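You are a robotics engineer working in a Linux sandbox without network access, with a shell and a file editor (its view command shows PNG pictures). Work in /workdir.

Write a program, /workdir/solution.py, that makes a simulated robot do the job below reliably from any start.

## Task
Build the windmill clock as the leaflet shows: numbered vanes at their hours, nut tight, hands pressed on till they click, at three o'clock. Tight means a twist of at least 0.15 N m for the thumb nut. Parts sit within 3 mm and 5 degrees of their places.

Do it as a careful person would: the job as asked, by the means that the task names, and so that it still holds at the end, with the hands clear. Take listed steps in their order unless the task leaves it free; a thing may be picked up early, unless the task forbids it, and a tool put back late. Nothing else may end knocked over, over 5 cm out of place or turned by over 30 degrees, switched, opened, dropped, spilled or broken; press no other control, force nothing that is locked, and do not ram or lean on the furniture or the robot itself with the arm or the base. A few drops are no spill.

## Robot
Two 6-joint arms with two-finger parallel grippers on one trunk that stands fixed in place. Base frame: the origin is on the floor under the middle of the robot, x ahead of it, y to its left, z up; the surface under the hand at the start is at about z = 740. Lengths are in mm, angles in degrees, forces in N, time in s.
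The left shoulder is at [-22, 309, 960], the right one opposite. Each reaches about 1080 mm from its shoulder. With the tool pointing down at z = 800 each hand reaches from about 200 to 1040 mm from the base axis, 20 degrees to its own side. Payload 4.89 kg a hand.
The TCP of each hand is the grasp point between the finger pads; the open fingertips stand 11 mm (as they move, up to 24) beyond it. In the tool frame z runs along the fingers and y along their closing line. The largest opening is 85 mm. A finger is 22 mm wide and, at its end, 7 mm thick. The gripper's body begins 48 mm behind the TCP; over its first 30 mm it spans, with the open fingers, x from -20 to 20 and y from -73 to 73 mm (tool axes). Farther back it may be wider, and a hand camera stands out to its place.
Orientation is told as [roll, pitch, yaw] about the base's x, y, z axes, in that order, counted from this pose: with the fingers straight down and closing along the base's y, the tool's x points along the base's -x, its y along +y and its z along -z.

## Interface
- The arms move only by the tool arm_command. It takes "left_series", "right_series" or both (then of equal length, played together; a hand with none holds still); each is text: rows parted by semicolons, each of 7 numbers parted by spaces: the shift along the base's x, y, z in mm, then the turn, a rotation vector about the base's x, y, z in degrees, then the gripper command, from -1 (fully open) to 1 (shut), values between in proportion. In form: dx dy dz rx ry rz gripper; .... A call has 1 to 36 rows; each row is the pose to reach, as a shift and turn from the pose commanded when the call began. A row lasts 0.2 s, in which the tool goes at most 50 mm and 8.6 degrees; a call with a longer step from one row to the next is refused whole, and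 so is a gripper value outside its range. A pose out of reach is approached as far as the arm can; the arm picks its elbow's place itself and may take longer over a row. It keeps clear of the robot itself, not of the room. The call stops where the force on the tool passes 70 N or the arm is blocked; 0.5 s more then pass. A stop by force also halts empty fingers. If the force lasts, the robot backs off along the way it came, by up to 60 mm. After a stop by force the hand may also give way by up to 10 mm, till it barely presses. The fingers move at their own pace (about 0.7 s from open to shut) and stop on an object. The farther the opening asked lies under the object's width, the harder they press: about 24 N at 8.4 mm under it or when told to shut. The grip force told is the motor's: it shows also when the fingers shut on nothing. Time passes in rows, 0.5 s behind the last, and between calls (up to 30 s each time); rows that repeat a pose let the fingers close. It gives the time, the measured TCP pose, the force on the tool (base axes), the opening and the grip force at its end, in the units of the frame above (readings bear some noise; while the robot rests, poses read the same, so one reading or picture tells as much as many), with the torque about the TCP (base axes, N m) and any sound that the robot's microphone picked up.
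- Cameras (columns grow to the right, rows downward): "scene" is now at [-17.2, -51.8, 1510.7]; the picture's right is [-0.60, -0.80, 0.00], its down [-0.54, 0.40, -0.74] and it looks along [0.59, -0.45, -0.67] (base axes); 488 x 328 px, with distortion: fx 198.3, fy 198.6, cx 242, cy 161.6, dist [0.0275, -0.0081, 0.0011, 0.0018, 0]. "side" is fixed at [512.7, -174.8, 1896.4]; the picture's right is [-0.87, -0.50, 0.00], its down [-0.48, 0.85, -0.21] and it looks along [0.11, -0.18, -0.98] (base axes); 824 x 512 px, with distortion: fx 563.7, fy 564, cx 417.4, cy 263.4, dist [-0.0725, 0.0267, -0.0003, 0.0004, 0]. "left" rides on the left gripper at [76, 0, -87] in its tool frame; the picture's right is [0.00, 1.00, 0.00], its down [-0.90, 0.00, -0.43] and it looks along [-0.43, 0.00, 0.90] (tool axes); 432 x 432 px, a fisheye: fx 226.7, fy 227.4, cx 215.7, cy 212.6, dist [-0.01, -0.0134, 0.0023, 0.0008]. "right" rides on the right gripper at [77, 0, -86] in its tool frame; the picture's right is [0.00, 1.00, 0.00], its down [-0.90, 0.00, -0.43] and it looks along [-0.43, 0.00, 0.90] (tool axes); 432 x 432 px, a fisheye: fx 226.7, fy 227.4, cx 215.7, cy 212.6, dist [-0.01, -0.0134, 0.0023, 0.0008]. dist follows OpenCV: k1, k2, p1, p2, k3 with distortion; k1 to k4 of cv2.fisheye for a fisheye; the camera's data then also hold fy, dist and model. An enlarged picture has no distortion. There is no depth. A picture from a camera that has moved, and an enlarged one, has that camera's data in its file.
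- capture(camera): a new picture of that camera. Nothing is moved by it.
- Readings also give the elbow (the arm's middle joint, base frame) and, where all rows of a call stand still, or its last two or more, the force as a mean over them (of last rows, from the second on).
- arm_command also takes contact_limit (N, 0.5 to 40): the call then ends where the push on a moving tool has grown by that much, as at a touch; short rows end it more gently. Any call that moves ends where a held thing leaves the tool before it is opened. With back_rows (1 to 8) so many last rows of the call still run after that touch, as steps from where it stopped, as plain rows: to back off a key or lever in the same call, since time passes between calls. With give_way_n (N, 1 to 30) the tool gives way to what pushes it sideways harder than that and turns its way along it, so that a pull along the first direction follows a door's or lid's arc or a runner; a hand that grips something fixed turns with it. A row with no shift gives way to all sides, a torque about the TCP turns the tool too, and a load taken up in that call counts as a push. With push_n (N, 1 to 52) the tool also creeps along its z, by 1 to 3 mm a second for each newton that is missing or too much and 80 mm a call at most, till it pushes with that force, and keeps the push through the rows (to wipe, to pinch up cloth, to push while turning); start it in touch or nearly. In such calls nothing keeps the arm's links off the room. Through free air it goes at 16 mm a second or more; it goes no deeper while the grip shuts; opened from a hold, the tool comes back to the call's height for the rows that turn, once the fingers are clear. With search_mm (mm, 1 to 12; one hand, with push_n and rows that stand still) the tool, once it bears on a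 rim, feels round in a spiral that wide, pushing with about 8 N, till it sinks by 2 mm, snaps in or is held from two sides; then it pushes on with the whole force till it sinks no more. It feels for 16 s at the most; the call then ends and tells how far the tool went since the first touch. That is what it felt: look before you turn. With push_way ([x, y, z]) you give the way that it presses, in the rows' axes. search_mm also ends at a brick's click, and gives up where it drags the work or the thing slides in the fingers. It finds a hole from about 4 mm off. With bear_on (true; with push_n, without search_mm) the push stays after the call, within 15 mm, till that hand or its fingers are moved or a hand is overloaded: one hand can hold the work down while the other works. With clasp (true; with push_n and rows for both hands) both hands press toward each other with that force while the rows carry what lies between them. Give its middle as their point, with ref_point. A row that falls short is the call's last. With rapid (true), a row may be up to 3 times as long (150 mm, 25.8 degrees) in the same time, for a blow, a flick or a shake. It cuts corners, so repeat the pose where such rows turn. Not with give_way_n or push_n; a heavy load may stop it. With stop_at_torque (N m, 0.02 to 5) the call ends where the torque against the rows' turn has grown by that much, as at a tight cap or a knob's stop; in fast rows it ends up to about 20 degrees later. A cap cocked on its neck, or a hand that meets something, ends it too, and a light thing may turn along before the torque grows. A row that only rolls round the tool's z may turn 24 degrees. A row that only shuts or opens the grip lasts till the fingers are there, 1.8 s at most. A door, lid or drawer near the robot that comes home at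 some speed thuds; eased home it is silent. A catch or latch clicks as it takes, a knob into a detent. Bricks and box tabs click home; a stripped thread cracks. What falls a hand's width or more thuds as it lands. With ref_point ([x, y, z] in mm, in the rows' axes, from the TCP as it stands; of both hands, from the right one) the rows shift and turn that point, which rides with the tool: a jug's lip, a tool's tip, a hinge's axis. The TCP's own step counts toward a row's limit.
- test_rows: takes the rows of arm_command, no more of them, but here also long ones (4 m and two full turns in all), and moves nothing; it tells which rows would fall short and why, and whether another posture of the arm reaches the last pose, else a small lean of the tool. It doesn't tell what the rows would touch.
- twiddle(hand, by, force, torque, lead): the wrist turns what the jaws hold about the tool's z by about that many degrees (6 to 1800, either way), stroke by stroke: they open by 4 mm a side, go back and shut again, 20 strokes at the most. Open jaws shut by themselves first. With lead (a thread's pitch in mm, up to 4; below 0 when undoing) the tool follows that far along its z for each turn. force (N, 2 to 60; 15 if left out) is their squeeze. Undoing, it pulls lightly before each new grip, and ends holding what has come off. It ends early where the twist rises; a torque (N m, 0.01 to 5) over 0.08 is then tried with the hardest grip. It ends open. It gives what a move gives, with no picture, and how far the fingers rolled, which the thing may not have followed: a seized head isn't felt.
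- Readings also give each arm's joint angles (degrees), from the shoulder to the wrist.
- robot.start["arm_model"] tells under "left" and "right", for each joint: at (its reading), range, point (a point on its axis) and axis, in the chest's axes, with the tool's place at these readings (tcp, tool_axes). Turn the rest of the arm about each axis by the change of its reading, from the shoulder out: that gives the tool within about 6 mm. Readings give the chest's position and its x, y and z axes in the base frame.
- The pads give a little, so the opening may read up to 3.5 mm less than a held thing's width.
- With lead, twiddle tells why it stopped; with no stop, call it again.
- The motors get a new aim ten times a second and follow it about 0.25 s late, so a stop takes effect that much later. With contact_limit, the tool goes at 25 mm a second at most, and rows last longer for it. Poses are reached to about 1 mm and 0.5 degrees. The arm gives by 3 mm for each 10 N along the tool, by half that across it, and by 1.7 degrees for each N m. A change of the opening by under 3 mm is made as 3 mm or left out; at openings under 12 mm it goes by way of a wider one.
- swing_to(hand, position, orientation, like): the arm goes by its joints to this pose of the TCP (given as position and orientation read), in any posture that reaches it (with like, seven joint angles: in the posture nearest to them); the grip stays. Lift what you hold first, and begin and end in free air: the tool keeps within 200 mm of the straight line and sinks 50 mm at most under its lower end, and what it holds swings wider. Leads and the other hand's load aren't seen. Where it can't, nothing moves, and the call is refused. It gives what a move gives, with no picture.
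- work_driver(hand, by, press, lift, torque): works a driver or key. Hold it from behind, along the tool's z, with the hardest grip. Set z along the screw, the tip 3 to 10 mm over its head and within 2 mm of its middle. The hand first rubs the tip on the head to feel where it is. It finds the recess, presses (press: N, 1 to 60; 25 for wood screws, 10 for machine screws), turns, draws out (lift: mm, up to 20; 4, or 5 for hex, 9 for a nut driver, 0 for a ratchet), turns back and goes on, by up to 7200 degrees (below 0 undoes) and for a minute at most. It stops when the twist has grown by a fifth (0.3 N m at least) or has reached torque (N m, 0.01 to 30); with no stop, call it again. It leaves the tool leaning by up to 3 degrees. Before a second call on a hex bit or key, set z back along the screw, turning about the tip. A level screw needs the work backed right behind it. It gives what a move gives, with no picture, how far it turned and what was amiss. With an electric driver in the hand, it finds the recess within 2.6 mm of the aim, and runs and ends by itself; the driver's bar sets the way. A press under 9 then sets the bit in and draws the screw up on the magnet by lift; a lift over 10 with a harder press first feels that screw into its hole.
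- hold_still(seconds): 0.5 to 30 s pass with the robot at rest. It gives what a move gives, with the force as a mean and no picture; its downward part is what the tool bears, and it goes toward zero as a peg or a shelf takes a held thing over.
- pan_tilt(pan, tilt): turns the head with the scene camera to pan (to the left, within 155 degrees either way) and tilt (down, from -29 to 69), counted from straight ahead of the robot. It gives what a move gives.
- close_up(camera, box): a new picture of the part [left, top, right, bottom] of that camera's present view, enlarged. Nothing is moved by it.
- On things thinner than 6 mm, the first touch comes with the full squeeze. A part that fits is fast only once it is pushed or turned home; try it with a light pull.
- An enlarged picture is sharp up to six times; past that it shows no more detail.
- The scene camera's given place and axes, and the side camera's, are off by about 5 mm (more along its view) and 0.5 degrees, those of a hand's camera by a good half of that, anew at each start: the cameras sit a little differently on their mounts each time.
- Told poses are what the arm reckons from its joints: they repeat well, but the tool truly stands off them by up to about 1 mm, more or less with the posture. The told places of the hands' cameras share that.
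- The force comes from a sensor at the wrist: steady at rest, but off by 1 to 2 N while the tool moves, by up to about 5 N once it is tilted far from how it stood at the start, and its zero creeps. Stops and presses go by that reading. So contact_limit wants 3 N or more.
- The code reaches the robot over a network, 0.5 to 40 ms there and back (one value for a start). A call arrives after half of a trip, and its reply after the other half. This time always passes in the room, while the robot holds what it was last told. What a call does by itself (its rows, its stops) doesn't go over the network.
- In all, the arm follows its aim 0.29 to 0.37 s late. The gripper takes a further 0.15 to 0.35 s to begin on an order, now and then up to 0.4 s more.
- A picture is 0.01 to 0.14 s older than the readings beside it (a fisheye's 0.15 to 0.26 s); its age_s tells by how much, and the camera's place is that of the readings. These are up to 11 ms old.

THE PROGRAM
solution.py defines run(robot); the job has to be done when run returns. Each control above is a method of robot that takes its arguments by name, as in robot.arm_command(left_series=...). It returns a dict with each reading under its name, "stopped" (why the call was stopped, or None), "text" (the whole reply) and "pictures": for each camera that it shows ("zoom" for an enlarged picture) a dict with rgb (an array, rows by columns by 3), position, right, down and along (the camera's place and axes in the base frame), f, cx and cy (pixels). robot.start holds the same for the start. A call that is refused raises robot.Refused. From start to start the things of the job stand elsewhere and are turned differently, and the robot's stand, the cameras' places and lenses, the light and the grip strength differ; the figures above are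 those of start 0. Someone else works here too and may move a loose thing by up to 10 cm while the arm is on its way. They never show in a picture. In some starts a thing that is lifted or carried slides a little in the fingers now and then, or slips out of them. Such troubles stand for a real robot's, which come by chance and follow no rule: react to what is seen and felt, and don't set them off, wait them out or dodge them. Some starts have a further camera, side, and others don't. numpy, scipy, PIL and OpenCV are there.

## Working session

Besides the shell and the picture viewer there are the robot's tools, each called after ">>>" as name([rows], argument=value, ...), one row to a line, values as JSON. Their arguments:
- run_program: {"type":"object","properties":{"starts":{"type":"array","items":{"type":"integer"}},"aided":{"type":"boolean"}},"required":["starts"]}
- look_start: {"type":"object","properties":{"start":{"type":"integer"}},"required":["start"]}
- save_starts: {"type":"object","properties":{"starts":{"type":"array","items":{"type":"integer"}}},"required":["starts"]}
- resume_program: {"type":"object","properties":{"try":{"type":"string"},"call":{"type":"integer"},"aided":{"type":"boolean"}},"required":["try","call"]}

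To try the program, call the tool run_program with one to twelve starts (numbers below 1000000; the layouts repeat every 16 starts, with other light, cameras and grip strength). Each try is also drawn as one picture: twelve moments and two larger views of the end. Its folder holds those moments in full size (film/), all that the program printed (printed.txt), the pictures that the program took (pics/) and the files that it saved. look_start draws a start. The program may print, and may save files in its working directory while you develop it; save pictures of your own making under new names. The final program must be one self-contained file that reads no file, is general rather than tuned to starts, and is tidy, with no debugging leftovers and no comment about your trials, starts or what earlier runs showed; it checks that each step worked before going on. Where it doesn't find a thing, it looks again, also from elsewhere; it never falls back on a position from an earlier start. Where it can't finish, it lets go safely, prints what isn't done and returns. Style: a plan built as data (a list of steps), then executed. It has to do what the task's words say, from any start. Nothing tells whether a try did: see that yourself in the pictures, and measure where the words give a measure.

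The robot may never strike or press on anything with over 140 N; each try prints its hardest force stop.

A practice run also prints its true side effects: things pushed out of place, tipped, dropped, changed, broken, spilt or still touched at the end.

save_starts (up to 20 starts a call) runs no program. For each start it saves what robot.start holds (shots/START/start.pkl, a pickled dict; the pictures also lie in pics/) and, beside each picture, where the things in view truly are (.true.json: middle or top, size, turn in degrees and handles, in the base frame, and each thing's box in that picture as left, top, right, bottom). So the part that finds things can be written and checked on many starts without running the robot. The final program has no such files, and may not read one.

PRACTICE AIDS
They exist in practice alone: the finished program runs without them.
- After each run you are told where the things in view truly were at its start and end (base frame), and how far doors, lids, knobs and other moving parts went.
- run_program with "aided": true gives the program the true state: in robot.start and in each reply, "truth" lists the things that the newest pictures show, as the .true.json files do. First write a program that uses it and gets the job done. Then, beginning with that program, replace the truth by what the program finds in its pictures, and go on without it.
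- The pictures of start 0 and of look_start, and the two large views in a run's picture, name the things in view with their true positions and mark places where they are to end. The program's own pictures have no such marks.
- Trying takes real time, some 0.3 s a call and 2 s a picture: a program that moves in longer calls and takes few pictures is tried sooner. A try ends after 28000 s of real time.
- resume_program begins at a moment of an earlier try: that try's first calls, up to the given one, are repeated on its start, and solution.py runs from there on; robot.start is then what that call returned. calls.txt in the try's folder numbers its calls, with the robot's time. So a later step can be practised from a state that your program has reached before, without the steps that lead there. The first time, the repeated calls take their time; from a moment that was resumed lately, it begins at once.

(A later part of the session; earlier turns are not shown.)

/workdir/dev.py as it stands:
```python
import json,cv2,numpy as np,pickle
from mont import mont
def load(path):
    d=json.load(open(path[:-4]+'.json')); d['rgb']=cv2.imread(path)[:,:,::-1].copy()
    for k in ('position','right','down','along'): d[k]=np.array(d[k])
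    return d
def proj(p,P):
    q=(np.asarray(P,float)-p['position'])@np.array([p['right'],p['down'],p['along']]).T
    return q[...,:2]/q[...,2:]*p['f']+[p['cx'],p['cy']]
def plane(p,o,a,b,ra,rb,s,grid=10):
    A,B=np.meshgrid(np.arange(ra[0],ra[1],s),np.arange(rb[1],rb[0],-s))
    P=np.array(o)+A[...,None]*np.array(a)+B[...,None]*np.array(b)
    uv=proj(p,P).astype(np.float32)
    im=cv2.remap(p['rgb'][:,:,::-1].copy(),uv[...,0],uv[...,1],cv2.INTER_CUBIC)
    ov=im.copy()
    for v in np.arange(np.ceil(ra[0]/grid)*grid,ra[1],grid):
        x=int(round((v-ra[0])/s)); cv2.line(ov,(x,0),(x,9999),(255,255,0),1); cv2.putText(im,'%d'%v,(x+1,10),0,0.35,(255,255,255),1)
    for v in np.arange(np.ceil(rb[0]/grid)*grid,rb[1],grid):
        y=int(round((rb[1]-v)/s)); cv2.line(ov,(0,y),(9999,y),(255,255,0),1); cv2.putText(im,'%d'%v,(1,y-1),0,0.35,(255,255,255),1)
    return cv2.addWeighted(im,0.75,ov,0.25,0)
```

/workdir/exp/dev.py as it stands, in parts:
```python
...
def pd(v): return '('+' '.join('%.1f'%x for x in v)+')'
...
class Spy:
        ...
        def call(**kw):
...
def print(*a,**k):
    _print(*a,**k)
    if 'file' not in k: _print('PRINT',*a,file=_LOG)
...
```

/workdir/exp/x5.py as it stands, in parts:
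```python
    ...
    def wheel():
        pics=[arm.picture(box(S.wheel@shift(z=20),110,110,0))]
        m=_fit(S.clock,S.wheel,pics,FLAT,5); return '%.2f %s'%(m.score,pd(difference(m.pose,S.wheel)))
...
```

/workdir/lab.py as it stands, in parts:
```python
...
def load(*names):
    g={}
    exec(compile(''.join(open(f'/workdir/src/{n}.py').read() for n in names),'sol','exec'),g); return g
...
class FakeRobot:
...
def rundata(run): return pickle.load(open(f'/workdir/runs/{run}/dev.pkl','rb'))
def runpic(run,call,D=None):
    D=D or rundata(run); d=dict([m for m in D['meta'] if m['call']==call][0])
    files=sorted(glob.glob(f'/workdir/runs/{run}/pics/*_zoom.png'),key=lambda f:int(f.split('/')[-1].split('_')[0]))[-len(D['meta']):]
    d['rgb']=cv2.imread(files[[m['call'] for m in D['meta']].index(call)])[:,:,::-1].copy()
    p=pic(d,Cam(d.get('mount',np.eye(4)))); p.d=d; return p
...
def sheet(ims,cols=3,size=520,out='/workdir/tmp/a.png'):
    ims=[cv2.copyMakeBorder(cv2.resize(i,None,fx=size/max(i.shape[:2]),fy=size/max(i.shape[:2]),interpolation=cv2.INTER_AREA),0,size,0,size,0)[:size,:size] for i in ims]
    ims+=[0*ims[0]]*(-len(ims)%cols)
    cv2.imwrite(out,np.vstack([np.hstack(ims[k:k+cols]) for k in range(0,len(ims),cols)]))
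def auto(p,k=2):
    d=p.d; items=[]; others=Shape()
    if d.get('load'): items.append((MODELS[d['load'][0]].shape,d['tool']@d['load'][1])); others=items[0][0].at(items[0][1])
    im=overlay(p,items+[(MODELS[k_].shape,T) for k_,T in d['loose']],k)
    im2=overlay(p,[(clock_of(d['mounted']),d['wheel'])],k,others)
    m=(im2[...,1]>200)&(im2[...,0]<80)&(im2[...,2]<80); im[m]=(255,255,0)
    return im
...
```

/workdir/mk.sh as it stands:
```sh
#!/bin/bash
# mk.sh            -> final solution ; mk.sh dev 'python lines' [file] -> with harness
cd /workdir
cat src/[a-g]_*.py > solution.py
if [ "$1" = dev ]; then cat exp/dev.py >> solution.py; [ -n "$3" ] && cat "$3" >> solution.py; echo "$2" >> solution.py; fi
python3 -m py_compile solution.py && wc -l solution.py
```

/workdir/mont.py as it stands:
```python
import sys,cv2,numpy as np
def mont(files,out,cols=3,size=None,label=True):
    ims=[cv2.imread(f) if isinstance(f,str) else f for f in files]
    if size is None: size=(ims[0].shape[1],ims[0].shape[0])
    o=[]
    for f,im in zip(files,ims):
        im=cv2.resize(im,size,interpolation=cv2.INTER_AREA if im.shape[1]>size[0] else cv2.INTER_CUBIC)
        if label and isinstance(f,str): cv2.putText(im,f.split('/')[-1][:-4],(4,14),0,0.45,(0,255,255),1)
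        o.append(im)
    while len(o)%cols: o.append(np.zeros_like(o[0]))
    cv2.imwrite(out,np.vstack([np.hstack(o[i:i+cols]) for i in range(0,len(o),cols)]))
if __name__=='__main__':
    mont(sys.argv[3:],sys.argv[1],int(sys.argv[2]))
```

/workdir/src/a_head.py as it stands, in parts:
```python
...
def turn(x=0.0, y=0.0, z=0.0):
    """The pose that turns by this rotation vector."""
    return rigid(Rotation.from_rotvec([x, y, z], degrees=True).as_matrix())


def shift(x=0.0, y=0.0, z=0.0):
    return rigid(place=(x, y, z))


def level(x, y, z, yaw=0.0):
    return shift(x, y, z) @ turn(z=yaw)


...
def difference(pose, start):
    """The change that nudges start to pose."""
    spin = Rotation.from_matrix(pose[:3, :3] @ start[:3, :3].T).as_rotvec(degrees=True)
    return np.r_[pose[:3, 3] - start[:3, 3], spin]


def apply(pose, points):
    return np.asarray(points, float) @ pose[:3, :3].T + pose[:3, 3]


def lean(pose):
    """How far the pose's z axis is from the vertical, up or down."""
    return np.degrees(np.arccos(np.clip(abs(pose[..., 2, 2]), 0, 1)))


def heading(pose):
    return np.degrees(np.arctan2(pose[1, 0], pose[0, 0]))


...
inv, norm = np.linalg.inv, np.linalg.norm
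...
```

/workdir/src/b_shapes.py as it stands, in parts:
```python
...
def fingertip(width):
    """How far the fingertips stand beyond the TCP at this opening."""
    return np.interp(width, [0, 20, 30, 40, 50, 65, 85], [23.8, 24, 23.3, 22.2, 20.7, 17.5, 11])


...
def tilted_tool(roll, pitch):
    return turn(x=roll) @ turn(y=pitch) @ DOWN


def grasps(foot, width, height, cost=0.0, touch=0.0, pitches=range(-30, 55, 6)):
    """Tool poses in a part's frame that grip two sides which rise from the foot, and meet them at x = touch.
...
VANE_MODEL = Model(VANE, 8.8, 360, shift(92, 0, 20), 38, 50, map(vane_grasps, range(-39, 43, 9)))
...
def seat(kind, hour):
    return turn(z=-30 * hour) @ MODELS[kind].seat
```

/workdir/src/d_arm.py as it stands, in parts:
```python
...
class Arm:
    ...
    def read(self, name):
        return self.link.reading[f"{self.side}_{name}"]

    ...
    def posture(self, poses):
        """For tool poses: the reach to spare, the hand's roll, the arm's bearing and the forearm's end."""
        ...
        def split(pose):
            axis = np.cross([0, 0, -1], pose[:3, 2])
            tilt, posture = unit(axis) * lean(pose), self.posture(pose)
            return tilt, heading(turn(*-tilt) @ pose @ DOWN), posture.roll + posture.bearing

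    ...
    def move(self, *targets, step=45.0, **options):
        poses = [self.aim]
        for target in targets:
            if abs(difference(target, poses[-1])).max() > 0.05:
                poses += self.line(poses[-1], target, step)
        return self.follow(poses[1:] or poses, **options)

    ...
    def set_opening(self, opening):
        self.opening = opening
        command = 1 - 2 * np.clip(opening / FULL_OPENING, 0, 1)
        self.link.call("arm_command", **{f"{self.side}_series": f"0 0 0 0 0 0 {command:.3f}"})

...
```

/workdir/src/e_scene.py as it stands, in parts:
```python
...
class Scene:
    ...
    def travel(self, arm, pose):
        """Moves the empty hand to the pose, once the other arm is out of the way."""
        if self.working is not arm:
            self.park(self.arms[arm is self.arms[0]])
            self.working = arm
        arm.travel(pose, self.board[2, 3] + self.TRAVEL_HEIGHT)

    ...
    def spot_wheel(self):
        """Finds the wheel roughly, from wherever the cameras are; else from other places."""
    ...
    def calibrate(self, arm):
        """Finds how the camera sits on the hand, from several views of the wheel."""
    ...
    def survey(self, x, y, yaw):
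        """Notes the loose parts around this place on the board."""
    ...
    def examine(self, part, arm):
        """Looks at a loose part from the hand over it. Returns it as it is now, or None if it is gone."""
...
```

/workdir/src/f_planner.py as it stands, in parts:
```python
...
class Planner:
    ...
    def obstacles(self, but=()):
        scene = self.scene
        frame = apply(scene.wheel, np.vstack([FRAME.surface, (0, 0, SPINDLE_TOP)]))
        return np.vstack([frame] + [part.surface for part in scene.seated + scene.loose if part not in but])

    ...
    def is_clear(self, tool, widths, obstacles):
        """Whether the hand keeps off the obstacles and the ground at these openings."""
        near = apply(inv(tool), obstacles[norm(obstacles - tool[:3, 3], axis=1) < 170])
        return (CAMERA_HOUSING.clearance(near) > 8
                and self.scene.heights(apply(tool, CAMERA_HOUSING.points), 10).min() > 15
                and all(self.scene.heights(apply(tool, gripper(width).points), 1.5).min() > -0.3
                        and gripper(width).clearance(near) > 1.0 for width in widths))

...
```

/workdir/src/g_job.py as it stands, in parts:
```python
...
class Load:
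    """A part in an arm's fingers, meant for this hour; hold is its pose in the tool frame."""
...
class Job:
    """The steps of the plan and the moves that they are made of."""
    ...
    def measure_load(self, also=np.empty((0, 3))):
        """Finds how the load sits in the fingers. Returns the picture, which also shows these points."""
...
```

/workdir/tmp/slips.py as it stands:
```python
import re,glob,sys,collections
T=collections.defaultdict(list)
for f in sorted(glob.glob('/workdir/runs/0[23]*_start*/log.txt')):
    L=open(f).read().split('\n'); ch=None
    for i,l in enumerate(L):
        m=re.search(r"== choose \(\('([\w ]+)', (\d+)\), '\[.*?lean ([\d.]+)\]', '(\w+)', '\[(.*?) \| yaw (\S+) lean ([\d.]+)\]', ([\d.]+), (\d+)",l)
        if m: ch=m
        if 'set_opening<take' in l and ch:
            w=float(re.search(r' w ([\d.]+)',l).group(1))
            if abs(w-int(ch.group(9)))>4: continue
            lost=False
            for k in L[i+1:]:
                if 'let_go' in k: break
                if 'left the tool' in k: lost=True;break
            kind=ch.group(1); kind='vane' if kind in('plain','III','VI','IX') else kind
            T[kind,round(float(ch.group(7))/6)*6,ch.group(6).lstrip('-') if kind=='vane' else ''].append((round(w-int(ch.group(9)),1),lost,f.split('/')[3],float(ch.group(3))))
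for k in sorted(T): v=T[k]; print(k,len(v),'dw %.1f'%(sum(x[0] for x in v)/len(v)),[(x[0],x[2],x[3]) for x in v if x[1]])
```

```bash
cd /workdir && awk '/STEP 12/{f=1} f' runs/036_start17/log.txt | grep -E "choose|PRINT|take|carry|examine|free_spot|rak" | cut -c1-230 | head -60
```

```text
  == choose (('plain', 11), '[721.4 425.0 749.2 | yaw -20.1 lean 5.0]', 'left', '[-21.0 -0.0 24.9 | yaw -0.0 lean 0.0]', 9.0, 29, 45, np.False_) cpu 0.0
#297 t486/699 arm_ l approach<take  (795.8 263.4 874.5) (0.3 0.9 23.4) w 44.8 F (-1.0 -0.5 0.3) Mz 0.0  
#298 t491/704 arm_ l approach<take  (699.3 426.1 819.2) (-4.7 -0.3 159.9) w 44.8 F (-1.5 0.0 0.4) Mz -0.02  
#300 pic left examine<approach
  == examine ('plain', '[721.3 423.9 748.9 | yaw -20.1 lean 4.3]', np.float64(0.77), '(-0.1 -1.1 -0.3 -9.0 2.2 0.0)') cpu 0.2
  == choose (('plain', 11), '[721.3 423.9 748.9 | yaw -20.1 lean 4.3]', 'left', '[28.5 0.0 25.1 | yaw 180.0 lean 12.0]', 5.85, 42, 58, np.False_) cpu 0.0
#301 t497/710 arm_ l approach<take  (745.9 417.4 874.1) (3.5 8.6 17.2) w 57.9 F (-1.8 -0.8 0.3) Mz -0.03  
#302 t500/712 arm_ l approach<take  (758.2 415.4 818.6) (-4.0 11.5 -21.0) w 57.9 F (-0.8 -0.9 0.6) Mz -0.05  
#304 pic left examine<approach
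  == examine ('plain', '[721.5 424.6 749.1 | yaw -20.2 lean 0.0]', np.float64(0.86), '(0.2 0.7 0.1 4.2 -0.8 -0.1)') cpu 0.0
  == choose (('plain', 11), '[721.5 424.6 749.1 | yaw -20.2 lean 0.0]', 'left', '[15.0 0.0 23.7 | yaw 180.0 lean 0.0]', 0.0, 40, 56, np.False_) cpu 0.0
#305 t503/716 arm_ l approach<take  (735.9 418.5 818.3) (0.1 0.3 -20.1) w 57.9 F (-1.4 -0.1 0.5) Mz 0.0  
#307 pic left examine<approach
  == examine ('plain', '[721.3 424.7 749.1 | yaw -20.2 lean 0.0]', np.float64(0.84), '(-0.2 0.1 0.0 0.0 0.0 -0.0)') cpu 0.0
#308 t505/718 arm_ l take<bring  (735.5 418.6 797.0) (0.1 0.2 -20.1) w 57.9 F (-0.9 -0.5 0.5) Mz -0.01  
#309 t507/720 arm_ l take<bring {'contact_limit': 7} (735.7 418.8 773.0) (0.1 0.2 -20.1) w 57.9 F (-1.1 -0.4 0.2) Mz 0.0  
#310 t508/723 arm_ l set_opening<take  (735.7 418.8 773.1) (0.1 0.2 -20.1) w 40.0 F (-1.1 -0.4 0.4) Mz 0.0  
  == free_spot [774.3 223.5 749.1 | yaw -150.2 lean 0.0] cpu 0.4
#311 t513/731 arm_ l carry<set_down  (760.5 215.3 791.5) (0.4 0.4 -149.7) w 40.0 F (-0.9 0.3 0.1) Mz -0.01  
  == choose (('plain', 11), '[774.3 223.5 749.1 | yaw -150.2 lean 0.0]', 'left', '[1.7 0.0 26.2 | yaw -0.0 lean 36.0]', 18.799999999999997, 37, 53, np.True_) cpu 0.1
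#315 t524/743 arm_ l approach<take  (787.9 231.5 873.6) (-18.0 22.2 -11.1) w 53.6 F (-1.7 -0.3 0.0) Mz 0.03  
#316 t526/744 arm_ l approach<take  (795.6 235.1 811.4) (0.1 36.0 30.0) w 53.6 F (-1.0 -0.3 0.4) Mz 0.03  
#318 pic left examine<approach
  == examine ('plain', '[774.8 222.1 747.8 | yaw -150.0 lean 0.4]', np.float64(0.9), '(0.4 -1.4 -1.3 -0.2 -0.3 0.1)') cpu 0.2
#319 t528/747 arm_ l take<bring  (785.0 227.8 793.5) (0.1 36.0 29.9) w 53.6 F (-1.2 -0.5 0.1) Mz 0.03  
#320 t530/749 arm_ l take<bring {'contact_limit': 7} (773.6 221.2 774.3) (0.1 36.0 29.9) w 53.6 F (-0.9 -0.2 0.2) Mz 0.04  
#321 t532/754 arm_ l set_opening<take  (773.7 221.3 774.7) (0.0 36.0 29.9) w 36.0 F (-0.8 -0.2 0.7) Mz 0.06  
#322 t533/756 arm_ l carry<bring  (781.3 210.3 806.6) (-6.7 31.2 17.4) w 0.0 F (-1.1 -0.1 -1.0) Mz 0.02  STOP stopped in row 3 (left hand): the held thing left the tool; the commanded pose is now the measured one
PRINT set vane (plain at 11): the plain slipped or met something on its way
  == choose (('plain', 11), '[780.0 201.5 749.1 | yaw -157.1 lean 0.0]', 'left', '[1.7 0.0 26.2 | yaw -0.0 lean 36.0]', 18.799999999999997, 37, 53, np.True_) cpu 0.2
#347 t565/807 arm_ l approach<take  (802.4 210.5 811.5) (-0.1 36.0 22.7) w 53.1 F (-0.5 -0.6 0.4) Mz -0.03  
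#349 pic left examine<approach
  == examine ('plain', '[780.4 202.0 747.8 | yaw -157.0 lean 0.4]', np.float64(0.89), '(0.4 0.5 -1.3 -0.3 -0.3 0.1)') cpu 0.2
#350 t567/810 arm_ l take<bring  (791.4 206.6 793.7) (-0.1 36.0 22.7) w 53.1 F (-0.9 -0.4 0.2) Mz 0.0  
#351 t569/811 arm_ l take<bring {'contact_limit': 7} (778.4 201.3 773.9) (-0.1 36.0 22.7) w 53.1 F (-0.8 -0.1 0.0) Mz 0.02  
#352 t571/817 arm_ l set_opening<take  (778.8 201.6 774.7) (-0.1 35.9 22.7) w 36.5 F (-0.6 -0.0 0.7) Mz 0.02  
#353 t572/820 arm_ l carry<bring  (786.1 191.7 805.8) (-6.4 31.0 10.8) w 0.0 F (-0.9 -0.5 -0.6) Mz -0.01  STOP stopped in row 3 (left hand): the held thing left the tool; the commanded pose is now the measured one
PRINT set vane (plain at 11): the plain slipped or met something on its way
  == choose (('plain', 11), '[777.8 192.4 749.1 | yaw -156.5 lean 0.0]', 'left', '[15.0 0.0 23.7 | yaw 180.0 lean 0.0]', 0.0, 40, 56, np.False_) cpu 0.2
#378 t606/868 arm_ l approach<take  (763.9 187.3 886.9) (0.2 0.3 -149.0) w 55.7 F (-0.3 -0.3 -0.2) Mz -0.01  
#379 t607/870 arm_ l approach<take  (764.2 186.2 818.0) (0.0 -0.1 -156.5) w 55.7 F (-0.9 0.0 -0.3) Mz 0.0  
#381 pic left examine<approach
  == examine ('plain', '[778.5 193.3 748.2 | yaw -156.6 lean 0.3]', np.float64(0.84), '(0.7 0.9 -0.9 0.1 -0.2 -0.1)') cpu 0.2
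#382 t610/873 arm_ l take<bring  (764.6 187.3 795.4) (0.1 0.2 -156.5) w 55.7 F (-0.4 0.3 0.1) Mz 0.02  
#383 t612/875 arm_ l take<bring {'contact_limit': 7} (764.5 187.3 772.0) (0.2 0.2 -156.5) w 55.7 F (-0.6 -0.2 0.4) Mz 0.0  
#384 t614/880 arm_ l set_opening<take  (764.5 187.2 772.0) (0.2 0.3 -156.5) w 39.7 F (-0.7 -0.1 0.4) Mz -0.01  
  == free_spot [774.3 183.6 749.1 | yaw 29.8 lean 0.0] cpu 0.4
#385 t619/887 arm_ l carry<set_down  (782.6 190.7 810.5) (0.0 -0.1 -9.1) w 39.7 F (-0.5 -0.3 -0.9) Mz -0.01  
#386 t621/890 arm_ l carry<set_down  (787.3 190.5 790.6) (0.0 0.0 29.7) w 39.7 F (-0.3 0.3 -0.4) Mz -0.01  
  == choose (('plain', 11), '[774.3 183.6 749.1 | yaw 29.8 lean 0.0]', 'left', '[1.7 0.0 26.2 | yaw -0.0 lean 36.0]', 18.799999999999997, 37, 53, np.True_) cpu 0.1
#390 t631/901 arm_ l approach<take  (759.8 175.1 874.1) (18.2 22.1 -109.4) w 53.1 F (0.0 0.3 -0.7) Mz -0.03  
#391 t633/903 arm_ l approach<take  (752.8 171.0 812.1) (-0.1 36.0 -150.3) w 53.1 F (0.2 0.0 -0.5) Mz 0.01  
#393 pic left examine<approach
  == examine ('plain', '[774.8 183.1 749.1 | yaw 29.9 lean 0.0]', np.float64(0.83), '(0.5 -0.5 0.0 0.0 -0.0 0.1)') cpu 0.0
#394 t635/906 arm_ l take<bring  (763.4 176.6 794.4) (-0.1 35.9 -150.3) w 53.1 F (0.0 -0.6 -0.3) Mz 0.05  
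#395 t637/908 arm_ l take<bring {'contact_limit': 7} (776.1 183.4 775.5) (-0.1 36.0 -150.2) w 53.1 F (0.2 -0.6 -0.5) Mz 0.05  
#396 t639/913 arm_ l set_opening<take  (776.0 183.8 776.2) (-0.1 36.0 -150.2) w 35.5 F (0.1 -0.2 0.0) Mz 0.03  
#397 t640/917 arm_ l carry<bring  (795.4 162.7 813.8) (-0.2 35.9 -150.2) w 0.0 F (0.0 0.2 -0.9) Mz -0.03  STOP stopped in row 3 (left hand): the held thing left the tool; the commanded pose is now the measured one
PRINT set vane (plain at 11): the plain slipped or met something on its way
  == choose (('plain', 11), '[772.0 199.6 749.1 | yaw 24.6 lean 0.0]', 'left', '[1.7 0.0 26.2 | yaw -0.0 lean 36.0]', 18.799999999999997, 37, 53, np.True_) cpu 0.2
```

```bash
cd /workdir && sed -n 63,93p runs/036_start30/log.txt | cut -c1-200; cat tmp/v.py; cat lab.py | head -80
```

```text
STEP 2 set vane (III at 3) call 64
  == choose (('III', 3), '[960.0 266.8 749.2 | yaw -179.8 lean 0.0]', 'left', '[15.0 -0.0 23.7 | yaw -0.0 lean 0.0]', 0.0, 40, 56, np.False_) cpu 0.0
#65 t112/198 arm_ r park<approach  (440.2 -356.6 1029.3) (0.0 -0.1 -0.2) w 34.4 F (0.4 0.5 0.5) Mz 0.0  
#66 t115/201 arm_ l approach<take  (945.3 266.8 817.4) (0.1 0.2 0.4) w 56.3 F (0.1 0.6 -0.2) Mz 0.02  
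#68 pic left examine<approach
  == examine ('III', '[959.8 266.0 749.2 | yaw -179.7 lean 0.0]', np.float64(0.87), '(-0.2 -0.8 -0.0 0.0 0.0 0.0)') cpu 0.0
#69 t117/204 arm_ l take<bring  (944.6 265.6 797.4) (0.1 0.2 0.4) w 56.3 F (-0.4 0.4 0.1) Mz 0.02  
#70 t119/205 arm_ l take<bring {'contact_limit': 7} (944.7 265.8 773.1) (0.1 0.2 0.4) w 56.3 F (0.1 -0.3 0.3) Mz 0.01  
#71 t121/209 arm_ l set_opening<take  (944.8 265.8 773.3) (0.1 0.1 0.4) w 40.0 F (-0.0 -0.4 0.4) Mz 0.01  
  == free_spot [925.1 285.3 749.2 | yaw -29.7 lean 0.0] cpu 0.2
#72 t126/214 arm_ l carry<set_down  (938.7 277.5 792.7) (0.1 0.0 142.8) w 40.0 F (-0.1 -0.4 -0.1) Mz 0.02  
#73 t127/217 arm_ l carry<set_down  (938.7 278.5 791.7) (0.1 -0.1 150.4) w 40.0 F (0.7 -0.5 -0.2) Mz 0.02  
#74 t129/220 arm_ l set_down<bring {'contact_limit': 4} (938.3 278.3 773.0) (0.1 0.0 150.4) w 40.0 F (0.1 -0.4 0.4) Mz 0.03  STOP stopped in row 9 (left hand): the force on the tool changed by as much
#75 t130/222 arm_ l set_opening<let_go  (938.3 278.3 773.0) (0.1 0.0 150.4) w 49.7 F (-0.3 -0.3 0.5) Mz 0.02  
#76 t132/223 arm_ l let_go<set_down  (938.2 278.2 818.3) (0.1 0.0 150.4) w 49.7 F (-0.3 -0.3 -0.1) Mz -0.01  
  == choose (('III', 3), '[925.1 285.3 749.2 | yaw -29.7 lean 0.0]', 'left', '[1.7 0.0 26.2 | yaw -0.0 lean 36.0]', 18.799999999999997, 37, 53, np.True_) cpu 0.0
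#77 t134/225 arm_ l approach<take  (903.9 297.5 812.1) (-0.1 36.1 150.0) w 53.6 F (-0.1 1.0 1.1) Mz -0.07  
#79 pic left examine<approach
  == examine ('III', '[925.1 285.4 749.2 | yaw -29.5 lean 0.0]', np.float64(0.95), '(-0.1 0.1 0.0 0.0 -0.0 0.2)') cpu 0.0
#80 t136/228 arm_ l take<bring  (914.8 291.7 795.1) (0.0 36.1 150.5) w 53.6 F (-0.4 0.7 1.0) Mz -0.03  
#81 t138/230 arm_ l take<bring {'contact_limit': 7} (926.2 285.2 775.7) (0.0 36.1 150.5) w 53.6 F (-0.8 0.7 1.1) Mz 0.01  
#82 t139/231 arm_ l set_opening<take  (926.3 285.1 775.7) (0.0 36.1 150.5) w 35.6 F (-0.3 1.0 0.8) Mz -0.07  
#83 t144/236 arm_ l carry<bring  (871.0 -114.0 813.9) (0.2 36.2 91.5) w 35.6 F (-1.1 0.1 0.8) Mz 0.12  
#85 pic left measure_load<measure_both
     fit measure_load 264 0.88 [871.0 -112.7 787.5 | yaw -88.8 lean 0.2] (0.5 0.1 -0.0 0.0 0.0 -0.2)
     fit track_wheel 1698 0.00 [868.0 -20.9 749.2 | yaw 1.5 lean 0.0] (0.0 0.0 0.0 0.0 0.0 0.0)
     fit track_wheel 1698 0.00 [868.0 -20.9 749.2 | yaw -6.5 lean 0.0] (0.0 0.0 0.0 0.0 0.0 0.0)
     fit track_wheel 1698 0.00 [868.0 -20.9 749.2 | yaw -2.5 lean 0.0] (0.0 0.0 0.0 0.0 0.0 0.0)
     fit track_wheel 1698 0.00 [868.0 -20.9 749.2 | yaw 5.5 lean 0.0] (0.0 0.0 0.0 0.0 0.0 0.0)
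     fit track_wheel 1698 0.00 [868.0 -20.9 749.2 | yaw 9.5 lean 0.0] (0.0 0.0 0.0 0.0 0.0 0.0)
PRINT set vane (III at 3): the wheel is not where it was
import sys
from lab import *
R=sys.argv[1]; D=rundata(R); calls=[m['call'] for m in D['meta']]
cs=[c for c in map(int,sys.argv[2].split(','))]
sheet([auto(runpic(R,min(calls,key=lambda k:abs(k-c)),D)) for c in cs],int(sys.argv[3]) if len(sys.argv)>3 else 3,int(sys.argv[4]) if len(sys.argv)>4 else 560)
import pickle,json,time,glob,sys
from mont import mont
def load(*names):
    g={}
    exec(compile(''.join(open(f'/workdir/src/{n}.py').read() for n in names),'sol','exec'),g); return g
globals().update({k:v for k,v in load('a_head','b_shapes','c_vision').items() if not k.startswith('__')})
class Cam:
    def __init__(s,mount=np.eye(4)): s.mount=mount
def pic(d,cam):
    hand=gripper(d['width']).at(d['tool']) if 'tool' in d else Shape()
    p=Picture(d,cam,hand); p.rgb=d['rgb']; return p
def overlay(p,items,k=2,others=Shape()):
    im=cv2.resize(p.rgb[:,:,::-1],None,fx=k,fy=k,interpolation=cv2.INTER_CUBIC)
    for shape,pose in items:
        P,_=shape.edges(apply(inv(pose),p.place[:3,3])); P=apply(pose,P); P=P[p.shows(P)&~others.hides(P,p.place[:3,3])]
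        for u in p.project(P): cv2.circle(im,(int((u[0]*k+(k-1)/2)*16),int((u[1]*k+(k-1)/2)*16)),14,(0,255,0),-1,cv2.LINE_AA,4)
    return im
def ps(T): return '[%.1f %.1f %.1f | yaw %.1f lean %.1f]'%(*T[:3,3],heading(T),lean(T))
G=load('a_head','b_shapes','c_vision','d_arm','e_scene','f_planner','g_job'); globals().update({k:v for k,v in G.items() if not k.startswith('__')})
class FakeRobot:
    def __init__(s,n): s.start=pickle.load(open(f'/workdir/shots/{n%16}/start.pkl','rb'))
def truth(n):
    T={}
    for f in glob.glob(f'/workdir/shots/{n%16}/pics/*.true.json'):
        for t in json.load(open(f))['things']: T[(t['name'],tuple(t['centre']))]=t
    return list(T.values())
NAMES={'plain vane':'plain','number three vane':'III','number six vane':'VI','number nine vane':'IX','hub cover':'cover','thumb nut':'nut','hour hand':'hour hand','minute hand':'minute hand'}
def rundata(run): return pickle.load(open(f'/workdir/runs/{run}/dev.pkl','rb'))
def runpic(run,call,D=None):
    D=D or rundata(run); d=dict([m for m in D['meta'] if m['call']==call][0])
    files=sorted(glob.glob(f'/workdir/runs/{run}/pics/*_zoom.png'),key=lambda f:int(f.split('/')[-1].split('_')[0]))[-len(D['meta']):]
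    d['rgb']=cv2.imread(files[[m['call'] for m in D['meta']].index(call)])[:,:,::-1].copy()
    p=pic(d,Cam(d.get('mount',np.eye(4)))); p.d=d; return p
def clock_of(mounted): return FRAME+joined(MODELS[k].shape.at(seat(k,h)) for k,h in mounted)
def sheet(ims,cols=3,size=520,out='/workdir/tmp/a.png'):
    ims=[cv2.copyMakeBorder(cv2.resize(i,None,fx=size/max(i.shape[:2]),fy=size/max(i.shape[:2]),interpolation=cv2.INTER_AREA),0,size,0,size,0)[:size,:size] for i in ims]
    ims+=[0*ims[0]]*(-len(ims)%cols)
    cv2.imwrite(out,np.vstack([np.hstack(ims[k:k+cols]) for k in range(0,len(ims),cols)]))
def auto(p,k=2):
    d=p.d; items=[]; others=Shape()
    if d.get('load'): items.append((MODELS[d['load'][0]].shape,d['tool']@d['load'][1])); others=items[0][0].at(items[0][1])
    im=overlay(p,items+[(MODELS[k_].shape,T) for k_,T in d['loose']],k)
    im2=overlay(p,[(clock_of(d['mounted']),d['wheel'])],k,others)
    m=(im2[...,1]>200)&(im2[...,0]<80)&(im2[...,2]<80); im[m]=(255,255,0)
    return im
class FakeLink:
    def __init__(s,start): s.robot=type('R',(),{'start':start})(); s.reading=start
def scene_at(run,call,D=None):
    D=D or rundata(run); d=[m for m in D['meta'] if m['call']==call][0]
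    S=Scene(FakeLink(D['start'])); S.wheel,S.board,S.mounted=d['wheel'],d['board'],list(d['mounted']); S.loose=[Part(k,T) for k,T in d['loose']]
    return S
```

```bash
cd /workdir && grep -n -B3 "PRINT.*wheel" runs/036_start{29,0,18}/log.txt | head -5; for s in 29 0 18; do grep -B9 "PRINT.*wheel" runs/036_start$s/log.txt | grep -E "pic|measure_load|PRINT" | cut -c1-150; done; cat > tmp/v2.py <<'EOF'
import sys
from lab import *
ims=[]
for a in sys.argv[1].split(','):
    R,c=a.split(':'); D=rundata(R); calls=[m['call'] for m in D['meta']]
    ims.append(auto(runpic(R,min(calls,key=lambda k:abs(k-int(c))),D)))
sheet(ims,int(sys.argv[2]) if len(sys.argv)>2 else 3,int(sys.argv[3]) if len(sys.argv)>3 else 560)
EOF
```

```text
runs/036_start29/log.txt-108-     fit track_wheel 1962 0.32 [848.4 16.2 749.7 | yaw -3.7 lean 0.0] (-0.0 0.1 -0.0 -0.0 -0.0 0.4)
runs/036_start29/log.txt-109-     fit track_wheel 1962 0.34 [848.4 16.2 749.7 | yaw 1.5 lean 0.0] (-0.0 0.1 -0.0 -0.0 -0.0 -2.4)
runs/036_start29/log.txt-110-     fit track_wheel 1962 0.29 [848.4 16.1 749.7 | yaw 6.8 lean 0.0] (-0.0 -0.0 -0.0 -0.0 -0.0 -1.0)
runs/036_start29/log.txt:111:PRINT set vane (VI at 6): the wheel is not where it was
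--
#95 pic right measure_load<measure_both
     fit measure_load 264 0.79 [756.4 16.1 787.7 | yaw 179.6 lean 0.1] (-0.0 0.1 -0.0 0.0 -0.0 -0.0)
PRINT set vane (VI at 6): the wheel is not where it was
#115 pic right measure_load<measure_both
     fit measure_load 264 0.54 [757.1 15.8 787.3 | yaw -179.9 lean 0.1] (0.2 -0.1 -0.0 0.0 0.0 -0.1)
PRINT set vane (VI at 6): the wheel is not where it was
#135 pic right measure_load<measure_both
     fit measure_load 264 0.52 [757.2 15.5 787.5 | yaw -179.9 lean 0.0] (0.0 0.1 -0.0 0.0 -0.0 -0.1)
PRINT set vane (VI at 6): the wheel is not where it was
#283 pic right measure_load<measure_both
     fit measure_load 264 0.73 [740.5 -484.7 788.4 | yaw -15.5 lean 0.2] (-0.6 -0.4 -0.0 0.0 0.0 -0.4)
PRINT set vane (plain at 11): the wheel is not where it was
#426 pic right measure_load<measure_both
     fit measure_load 264 0.55 [783.4 33.3 830.7 | yaw -0.5 lean 0.2] (-0.8 -0.5 -0.0 0.0 0.0 -0.1)
PRINT press hand (minute hand at 12): the wheel is not where it was
```

```bash
cd /workdir && python3 - 036_start30:85,036_start29:95,036_start29:115,036_start0:283,036_start18:426,036_start17:318 3 560 < tmp/v2.py
```

```text
(no output)
```

View /workdir/tmp/a.png

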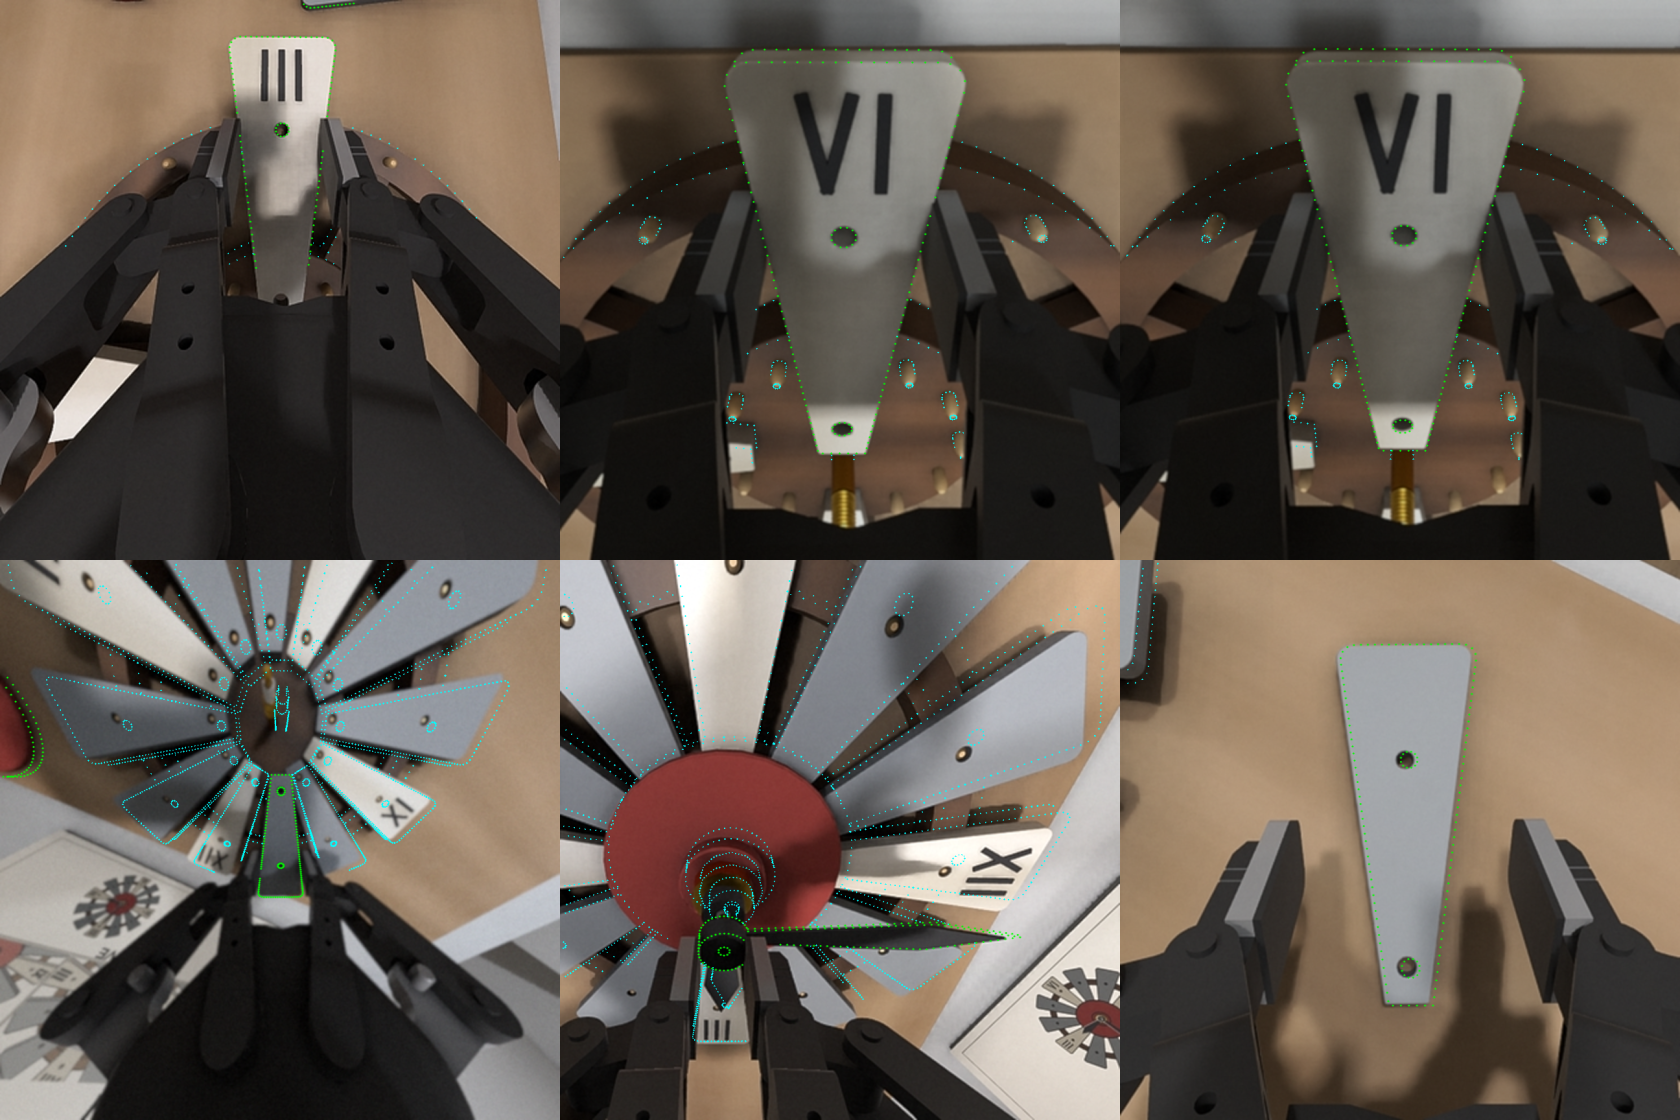

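```bash
cd /workdir && cat > tmp/r1.py <<'EOF'
from lab import *
J=Job(FakeRobot(1)); S=J.scene; P=J.planner
A=S.arms
for a in A: print(a.side,a.base,a.offset,a.length,a.knuckle,a.hand_length)
m=VANE_MODEL
pitch=lean(m.tools)
for wx,wy in [(785,35),(785,-15),(835,35),(835,-15),(885,35),(885,-15)]:
    S.wheel=S.board=level(wx,wy,749,0)
    print('wheel',wx,wy)
    for hour in (1,2,3,9,10,11):
        S.mounted=[('plain',h) for h in ((12,) if hour in (3,9) else range(1,13)) if h!=hour]
        obs=P.obstacles(); out=[]
        puts=S.wheel@seat('plain',hour)@m.tools
        for a in A:
            sp=np.minimum(a.posture(puts).spare,a.posture(shift(z=18)@puts).spare)-a.SPARE_REACH
            ok=(abs(a.posture(puts).roll)<166)&(abs(m.tools[:,2,1])<.01)
            res={}
            for g in np.argsort(-sp):
                key=round(pitch[g])
                if ok[g] and key in (0,12,36) and key not in res and m.costs[g]<30 and P.is_clear(puts[g],[m.grasps[g].width+9],obs): res[key]=(round(sp[g]),round(m.tools[g][0,3]))
            out.append((a.side[0],sorted(res.items())))
        print('  ',hour,out)
EOF
python3 < tmp/r1.py; python3 tmp/slips.py | tail -12; sed -n 318,324p runs/036_start17/calls.txt | cut -c1-300
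```

```text
right [  60.1 -420.2  960.1] 134.09554 816.9079951924764 100.01318232098147 242.0
left [ 60.1 419.8 960.1] -134.04469 817.0587818347958 99.9336766514754 242.0
wheel 785 35
   1 [('r', [(0, (2, 15)), (12, (27, 19)), (36, (77, 2))]), ('l', [(0, (-15, 15)), (12, (31, 19)), (36, (-165, 2))])]
   2 [('r', [(0, (54, 15)), (12, (58, 19)), (36, (60, 29))]), ('l', [(0, (-1, 15)), (12, (40, 19)), (36, (76, 2))])]
   3 [('r', [(0, (120, 42)), (12, (142, 46)), (36, (119, 54))]), ('l', [(0, (66, -39)), (12, (94, -44)), (36, (107, -35))])]
   9 [('r', [(0, (27, -39)), (12, (59, -44)), (36, (101, -35))]), ('l', [(0, (146, 42)), (12, (161, 46)), (36, (123, 19))])]
   10 [('r', [(0, (-40, 15)), (12, (3, 19)), (36, (73, 2))]), ('l', [(0, (82, 15)), (12, (89, 19)), (36, (97, 20))])]
   11 [('r', [(0, (-51, 15)), (12, (-4, 19)), (36, (-200, 2))]), ('l', [(0, (31, 15)), (12, (59, 19)), (36, (81, 2))])]
wheel 785 -15
   1 [('r', [(0, (23, 15)), (12, (50, 19)), (36, (82, 2))]), ('l', [(0, (-40, 15)), (12, (6, 19)), (36, (-190, 2))])]
   2 [('r', [(0, (74, 15)), (12, (80, 19)), (36, (87, 29))]), ('l', [(0, (-28, 15)), (12, (14, 19)), (36, (74, 2))])]
   3 [('r', [(0, (139, 42)), (12, (158, 46)), (36, (123, 37))]), ('l', [(0, (39, -39)), (12, (70, -44)), (36, (103, -35))])]
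   9 [('r', [(0, (55, -39)), (12, (84, -44)), (36, (105, -35))]), ('l', [(0, (129, 42)), (12, (149, 46)), (36, (121, 54))])]
   10 [('r', [(0, (-12, 15)), (12, (30, 19)), (36, (75, 2))]), ('l', [(0, (63, 15)), (12, (67, 19)), (36, (71, 29))])]
   11 [('r', [(0, (-25, 15)), (12, (21, 19)), (36, (-175, 2))]), ('l', [(0, (11, 15)), (12, (37, 19)), (36, (83, 2))])]
wheel 835 35
   1 [('r', [(0, (-44, 15)), (12, (-17, 19)), (36, (34, 2))]), ('l', [(0, (-60, 15)), (12, (-13, 19)), (36, (-209, 2))])]
   2 [('r', [(0, (8, 15)), (12, (13, 19)), (36, (18, 29))]), ('l', [(0, (-44, 15)), (12, (-3, 19)), (36, (76, 2))])]
   3 [('r', [(0, (74, 42)), (12, (94, 46)), (36, (119, 54))]), ('l', [(0, (22, -39)), (12, (49, -44)), (36, (86, -35))])]
   9 [('r', [(0, (-14, -39)), (12, (16, -44)), (36, (57, -35))]), ('l', [(0, (99, 42)), (12, (115, 46)), (36, (123, 19))])]
   10 [('r', [(0, (-81, 15)), (12, (-39, 19)), (36, (49, 2))]), ('l', [(0, (34, 15)), (12, (43, 19)), (36, (53, 2))])]
   11 [('r', [(0, (-94, 15)), (12, (-47, 19)), (36, (-243, 2))]), ('l', [(0, (-16, 15)), (12, (13, 19)), (36, (70, 2))])]
wheel 835 -15
   1 [('r', [(0, (-24, 15)), (12, (5, 19)), (36, (60, 2))]), ('l', [(0, (-83, 15)), (12, (-37, 19)), (36, (-233, 2))])]
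   2 [('r', [(0, (27, 15)), (12, (34, 19)), (36, (43, 11))]), ('l', [(0, (-70, 15)), (12, (-29, 19)), (36, (59, 2))])]
   3 [('r', [(0, (92, 42)), (12, (109, 46)), (36, (123, 37))]), ('l', [(0, (-3, -39)), (12, (26, -44)), (36, (66, -35))])]
   9 [('r', [(0, (12, -39)), (12, (40, -44)), (36, (78, -35))]), ('l', [(0, (82, 42)), (12, (101, 46)), (36, (121, 54))])]
   10 [('r', [(0, (-54, 15)), (12, (-14, 19)), (36, (73, 2))]), ('l', [(0, (16, 15)), (12, (22, 19)), (36, (28, 29))])]
   11 [('r', [(0, (-69, 15)), (12, (-23, 19)), (36, (-218, 2))]), ('l', [(0, (-35, 15)), (12, (-8, 19)), (36, (45, 2))])]
wheel 885 35
   1 [('r', [(0, (-89, 15)), (12, (-62, 19)), (36, (-9, 2))]), ('l', [(0, (-105, 15)), (12, (-59, 19)), (36, (-254, 2))])]
   2 [('r', [(0, (-38, 15)), (12, (-32, 19)), (36, (-26, 29))]), ('l', [(0, (-88, 15)), (12, (-48, 19)), (36, (36, 2))])]
   3 [('r', [(0, (28, 42)), (12, (47, 46)), (36, (76, 54))]), ('l', [(0, (-22, -39)), (12, (4, -44)), (36, (39, -35))])]
   9 [('r', [(0, (-57, -39)), (12, (-28, -44)), (36, (11, -35))]), ('l', [(0, (51, 42)), (12, (66, 46)), (36, (87, 54))])]
   10 [('r', [(0, (-123, 15)), (12, (-82, 19)), (36, (5, 2))]), ('l', [(0, (-13, 15)), (12, (-4, 19)), (36, (9, 2))])]
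   11 [('r', [(0, (-137, 15)), (12, (-91, 19)), (36, (-287, 2))]), ('l', [(0, (-63, 15)), (12, (-33, 19)), (36, (25, 2))])]
wheel 885 -15
   1 [('r', [(0, (-70, 15)), (12, (-41, 19)), (36, (16, 2))]), ('l', [(0, (-127, 15)), (12, (-81, 19)), (36, (-277, 2))])]
   2 [('r', [(0, (-20, 15)), (12, (-12, 19)), (36, (-1, 2))]), ('l', [(0, (-112, 15)), (12, (-72, 19)), (36, (14, 2))])]
   3 [('r', [(0, (45, 42)), (12, (61, 46)), (36, (84, 54))]), ('l', [(0, (-46, -39)), (12, (-18, -44)), (36, (20, -35))])]
   9 [('r', [(0, (-31, -39)), (12, (-5, -44)), (36, (31, -35))]), ('l', [(0, (35, 42)), (12, (53, 46)), (36, (80, 54))])]
   10 [('r', [(0, (-98, 15)), (12, (-58, 19)), (36, (28, 2))]), ('l', [(0, (-30, 15)), (12, (-24, 19)), (36, (-16, 11))])]
   11 [('r', [(0, (-114, 15)), (12, (-68, 19)), (36, (-263, 2))]), ('l', [(0, (-81, 15)), (12, (-53, 19)), (36, (2, 2))])]
('vane', 6, '180.0') 28 dw -0.3 []
('vane', 12, '0.0') 7 dw 0.3 []
('vane', 12, '178.7') 1 dw 0.5 []
('vane', 12, '180.0') 15 dw 0.2 [(0.8, '035_start8', 0.0), (-0.1, '036_start17', 0.0)]
('vane', 18, '0.0') 3 dw 0.0 []
('vane', 18, '1.9') 1 dw 0.3 []
('vane', 18, '178.1') 1 dw -0.3 [(-0.3, '036_start17', 6.0)]
('vane', 24, '0.0') 1 dw 0.4 []
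('vane', 24, '174.3') 1 dw 2.0 []
('vane', 24, '3.8') 3 dw 1.0 [(0.9, '036_start2', 13.0)]
('vane', 36, '0.0') 43 dw -1.1 [(-0.9, '034_start1', 13.9), (-1.6, '034_start1', 12.6), (-1.5, '034_start1', 11.1), (-1.0, '036_start17', 0.0), (-0.5, '036_start17', 0.0), (-1.5, '036_start17', 0.0), (-1.5, '036_start17', 0.0), (-1.5, '036_start17', 0.0), (-1.5, '036_start17', 0.0), (-1.5, '036_start17', 0.0)]
('vane', 36, '4.3') 1 dw -0.6 []
318 526.8 s close_up
319 528.1 s arm_command
320 530.0 s arm_command
321 532.2 s arm_command
322 533.4 s arm_command
323 534.9 s arm_command
324 536.2 s arm_command
```

```bash
cd /workdir && cat > exp/steep.py <<'EOF'
def steep_test(job):
    S=job.scene; L=S.arms[1]
    S.spot_wheel(); S.calibrate(L); S.working=L; S.survey(0,330,0)
    want=apply(S.board,(-85,215,0))
    for pitch,gap,x,pause in VARIANTS:
        part=min([p for p in S.loose if p.model is VANE_MODEL],key=lambda p:norm(p.middle-want))
        sine=np.sin(np.radians(pitch)); width=32.3+0.3*x
        tool=level(x,0,0,180)@shift(z=gap+11*sine)@tilted_tool(0,pitch)@shift(z=-fingertip(width))
        L.opening=width+16
        S.travel(L,part.pose@tool@shift(z=-45)); part=S.examine(part,L)
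        if part is None: S.survey(0,330,0); continue
        pose=level(*part.pose[:2,3],S.board[2,3],heading(part.pose)); T=pose@tool
        L.move(T@shift(z=-24)); st=L.move(T,step=3,contact_limit=7); L.set_opening(0)
        w0,f0,F=L.width,L.read('grasp_force'),L.read('wrist_force')
        if pause: job.link.call('hold_still',seconds=pause)
        s1=L.move(shift(z=25)@T); w1=L.width
        s2=s1 or L.move(shift(0,0,25)@T@turn(z=10),shift(0,30,25)@T,shift(z=25)@T); job.link.call('hold_still',seconds=3); w2=L.width
        d=None
        if w2>20:
            job.load=Load(L,part.kind,1,inv(T)@pose); h0=job.load.hold
            try: job.measure_load(); d=pd(difference(L.pose@job.load.hold,L.pose@h0))
            except Trouble: d='unseen'
            job.load=None
            L.move(shift(z=3)@T); L.move(T,step=3,contact_limit=5)
        print(f'p{pitch} g{gap} x{x}: w {w0} {w1} {w2} f {f0} Fz {F[2]}',st and 'TOUCH' or '',d or 'LOST')
        L.set_opening(width+16); L.move(L.aim@shift(z=-45)); want=part.middle
VARIANTS=[(36,1.5,15,0),(36,1.5,15,0),(36,0.3,15,0),(48,1.5,15,0),(48,1.5,15,0),(54,1.5,15,0),(42,1.5,15,0),(42,0.3,15,0),(30,0.3,15,0),(24,0.3,15,0),(18,0.3,15,0),(18,1.5,15,0)]
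EXPERIMENT=steep_test
EOF
./mk.sh dev '' exp/steep.py
```

```text
1862 solution.py
```

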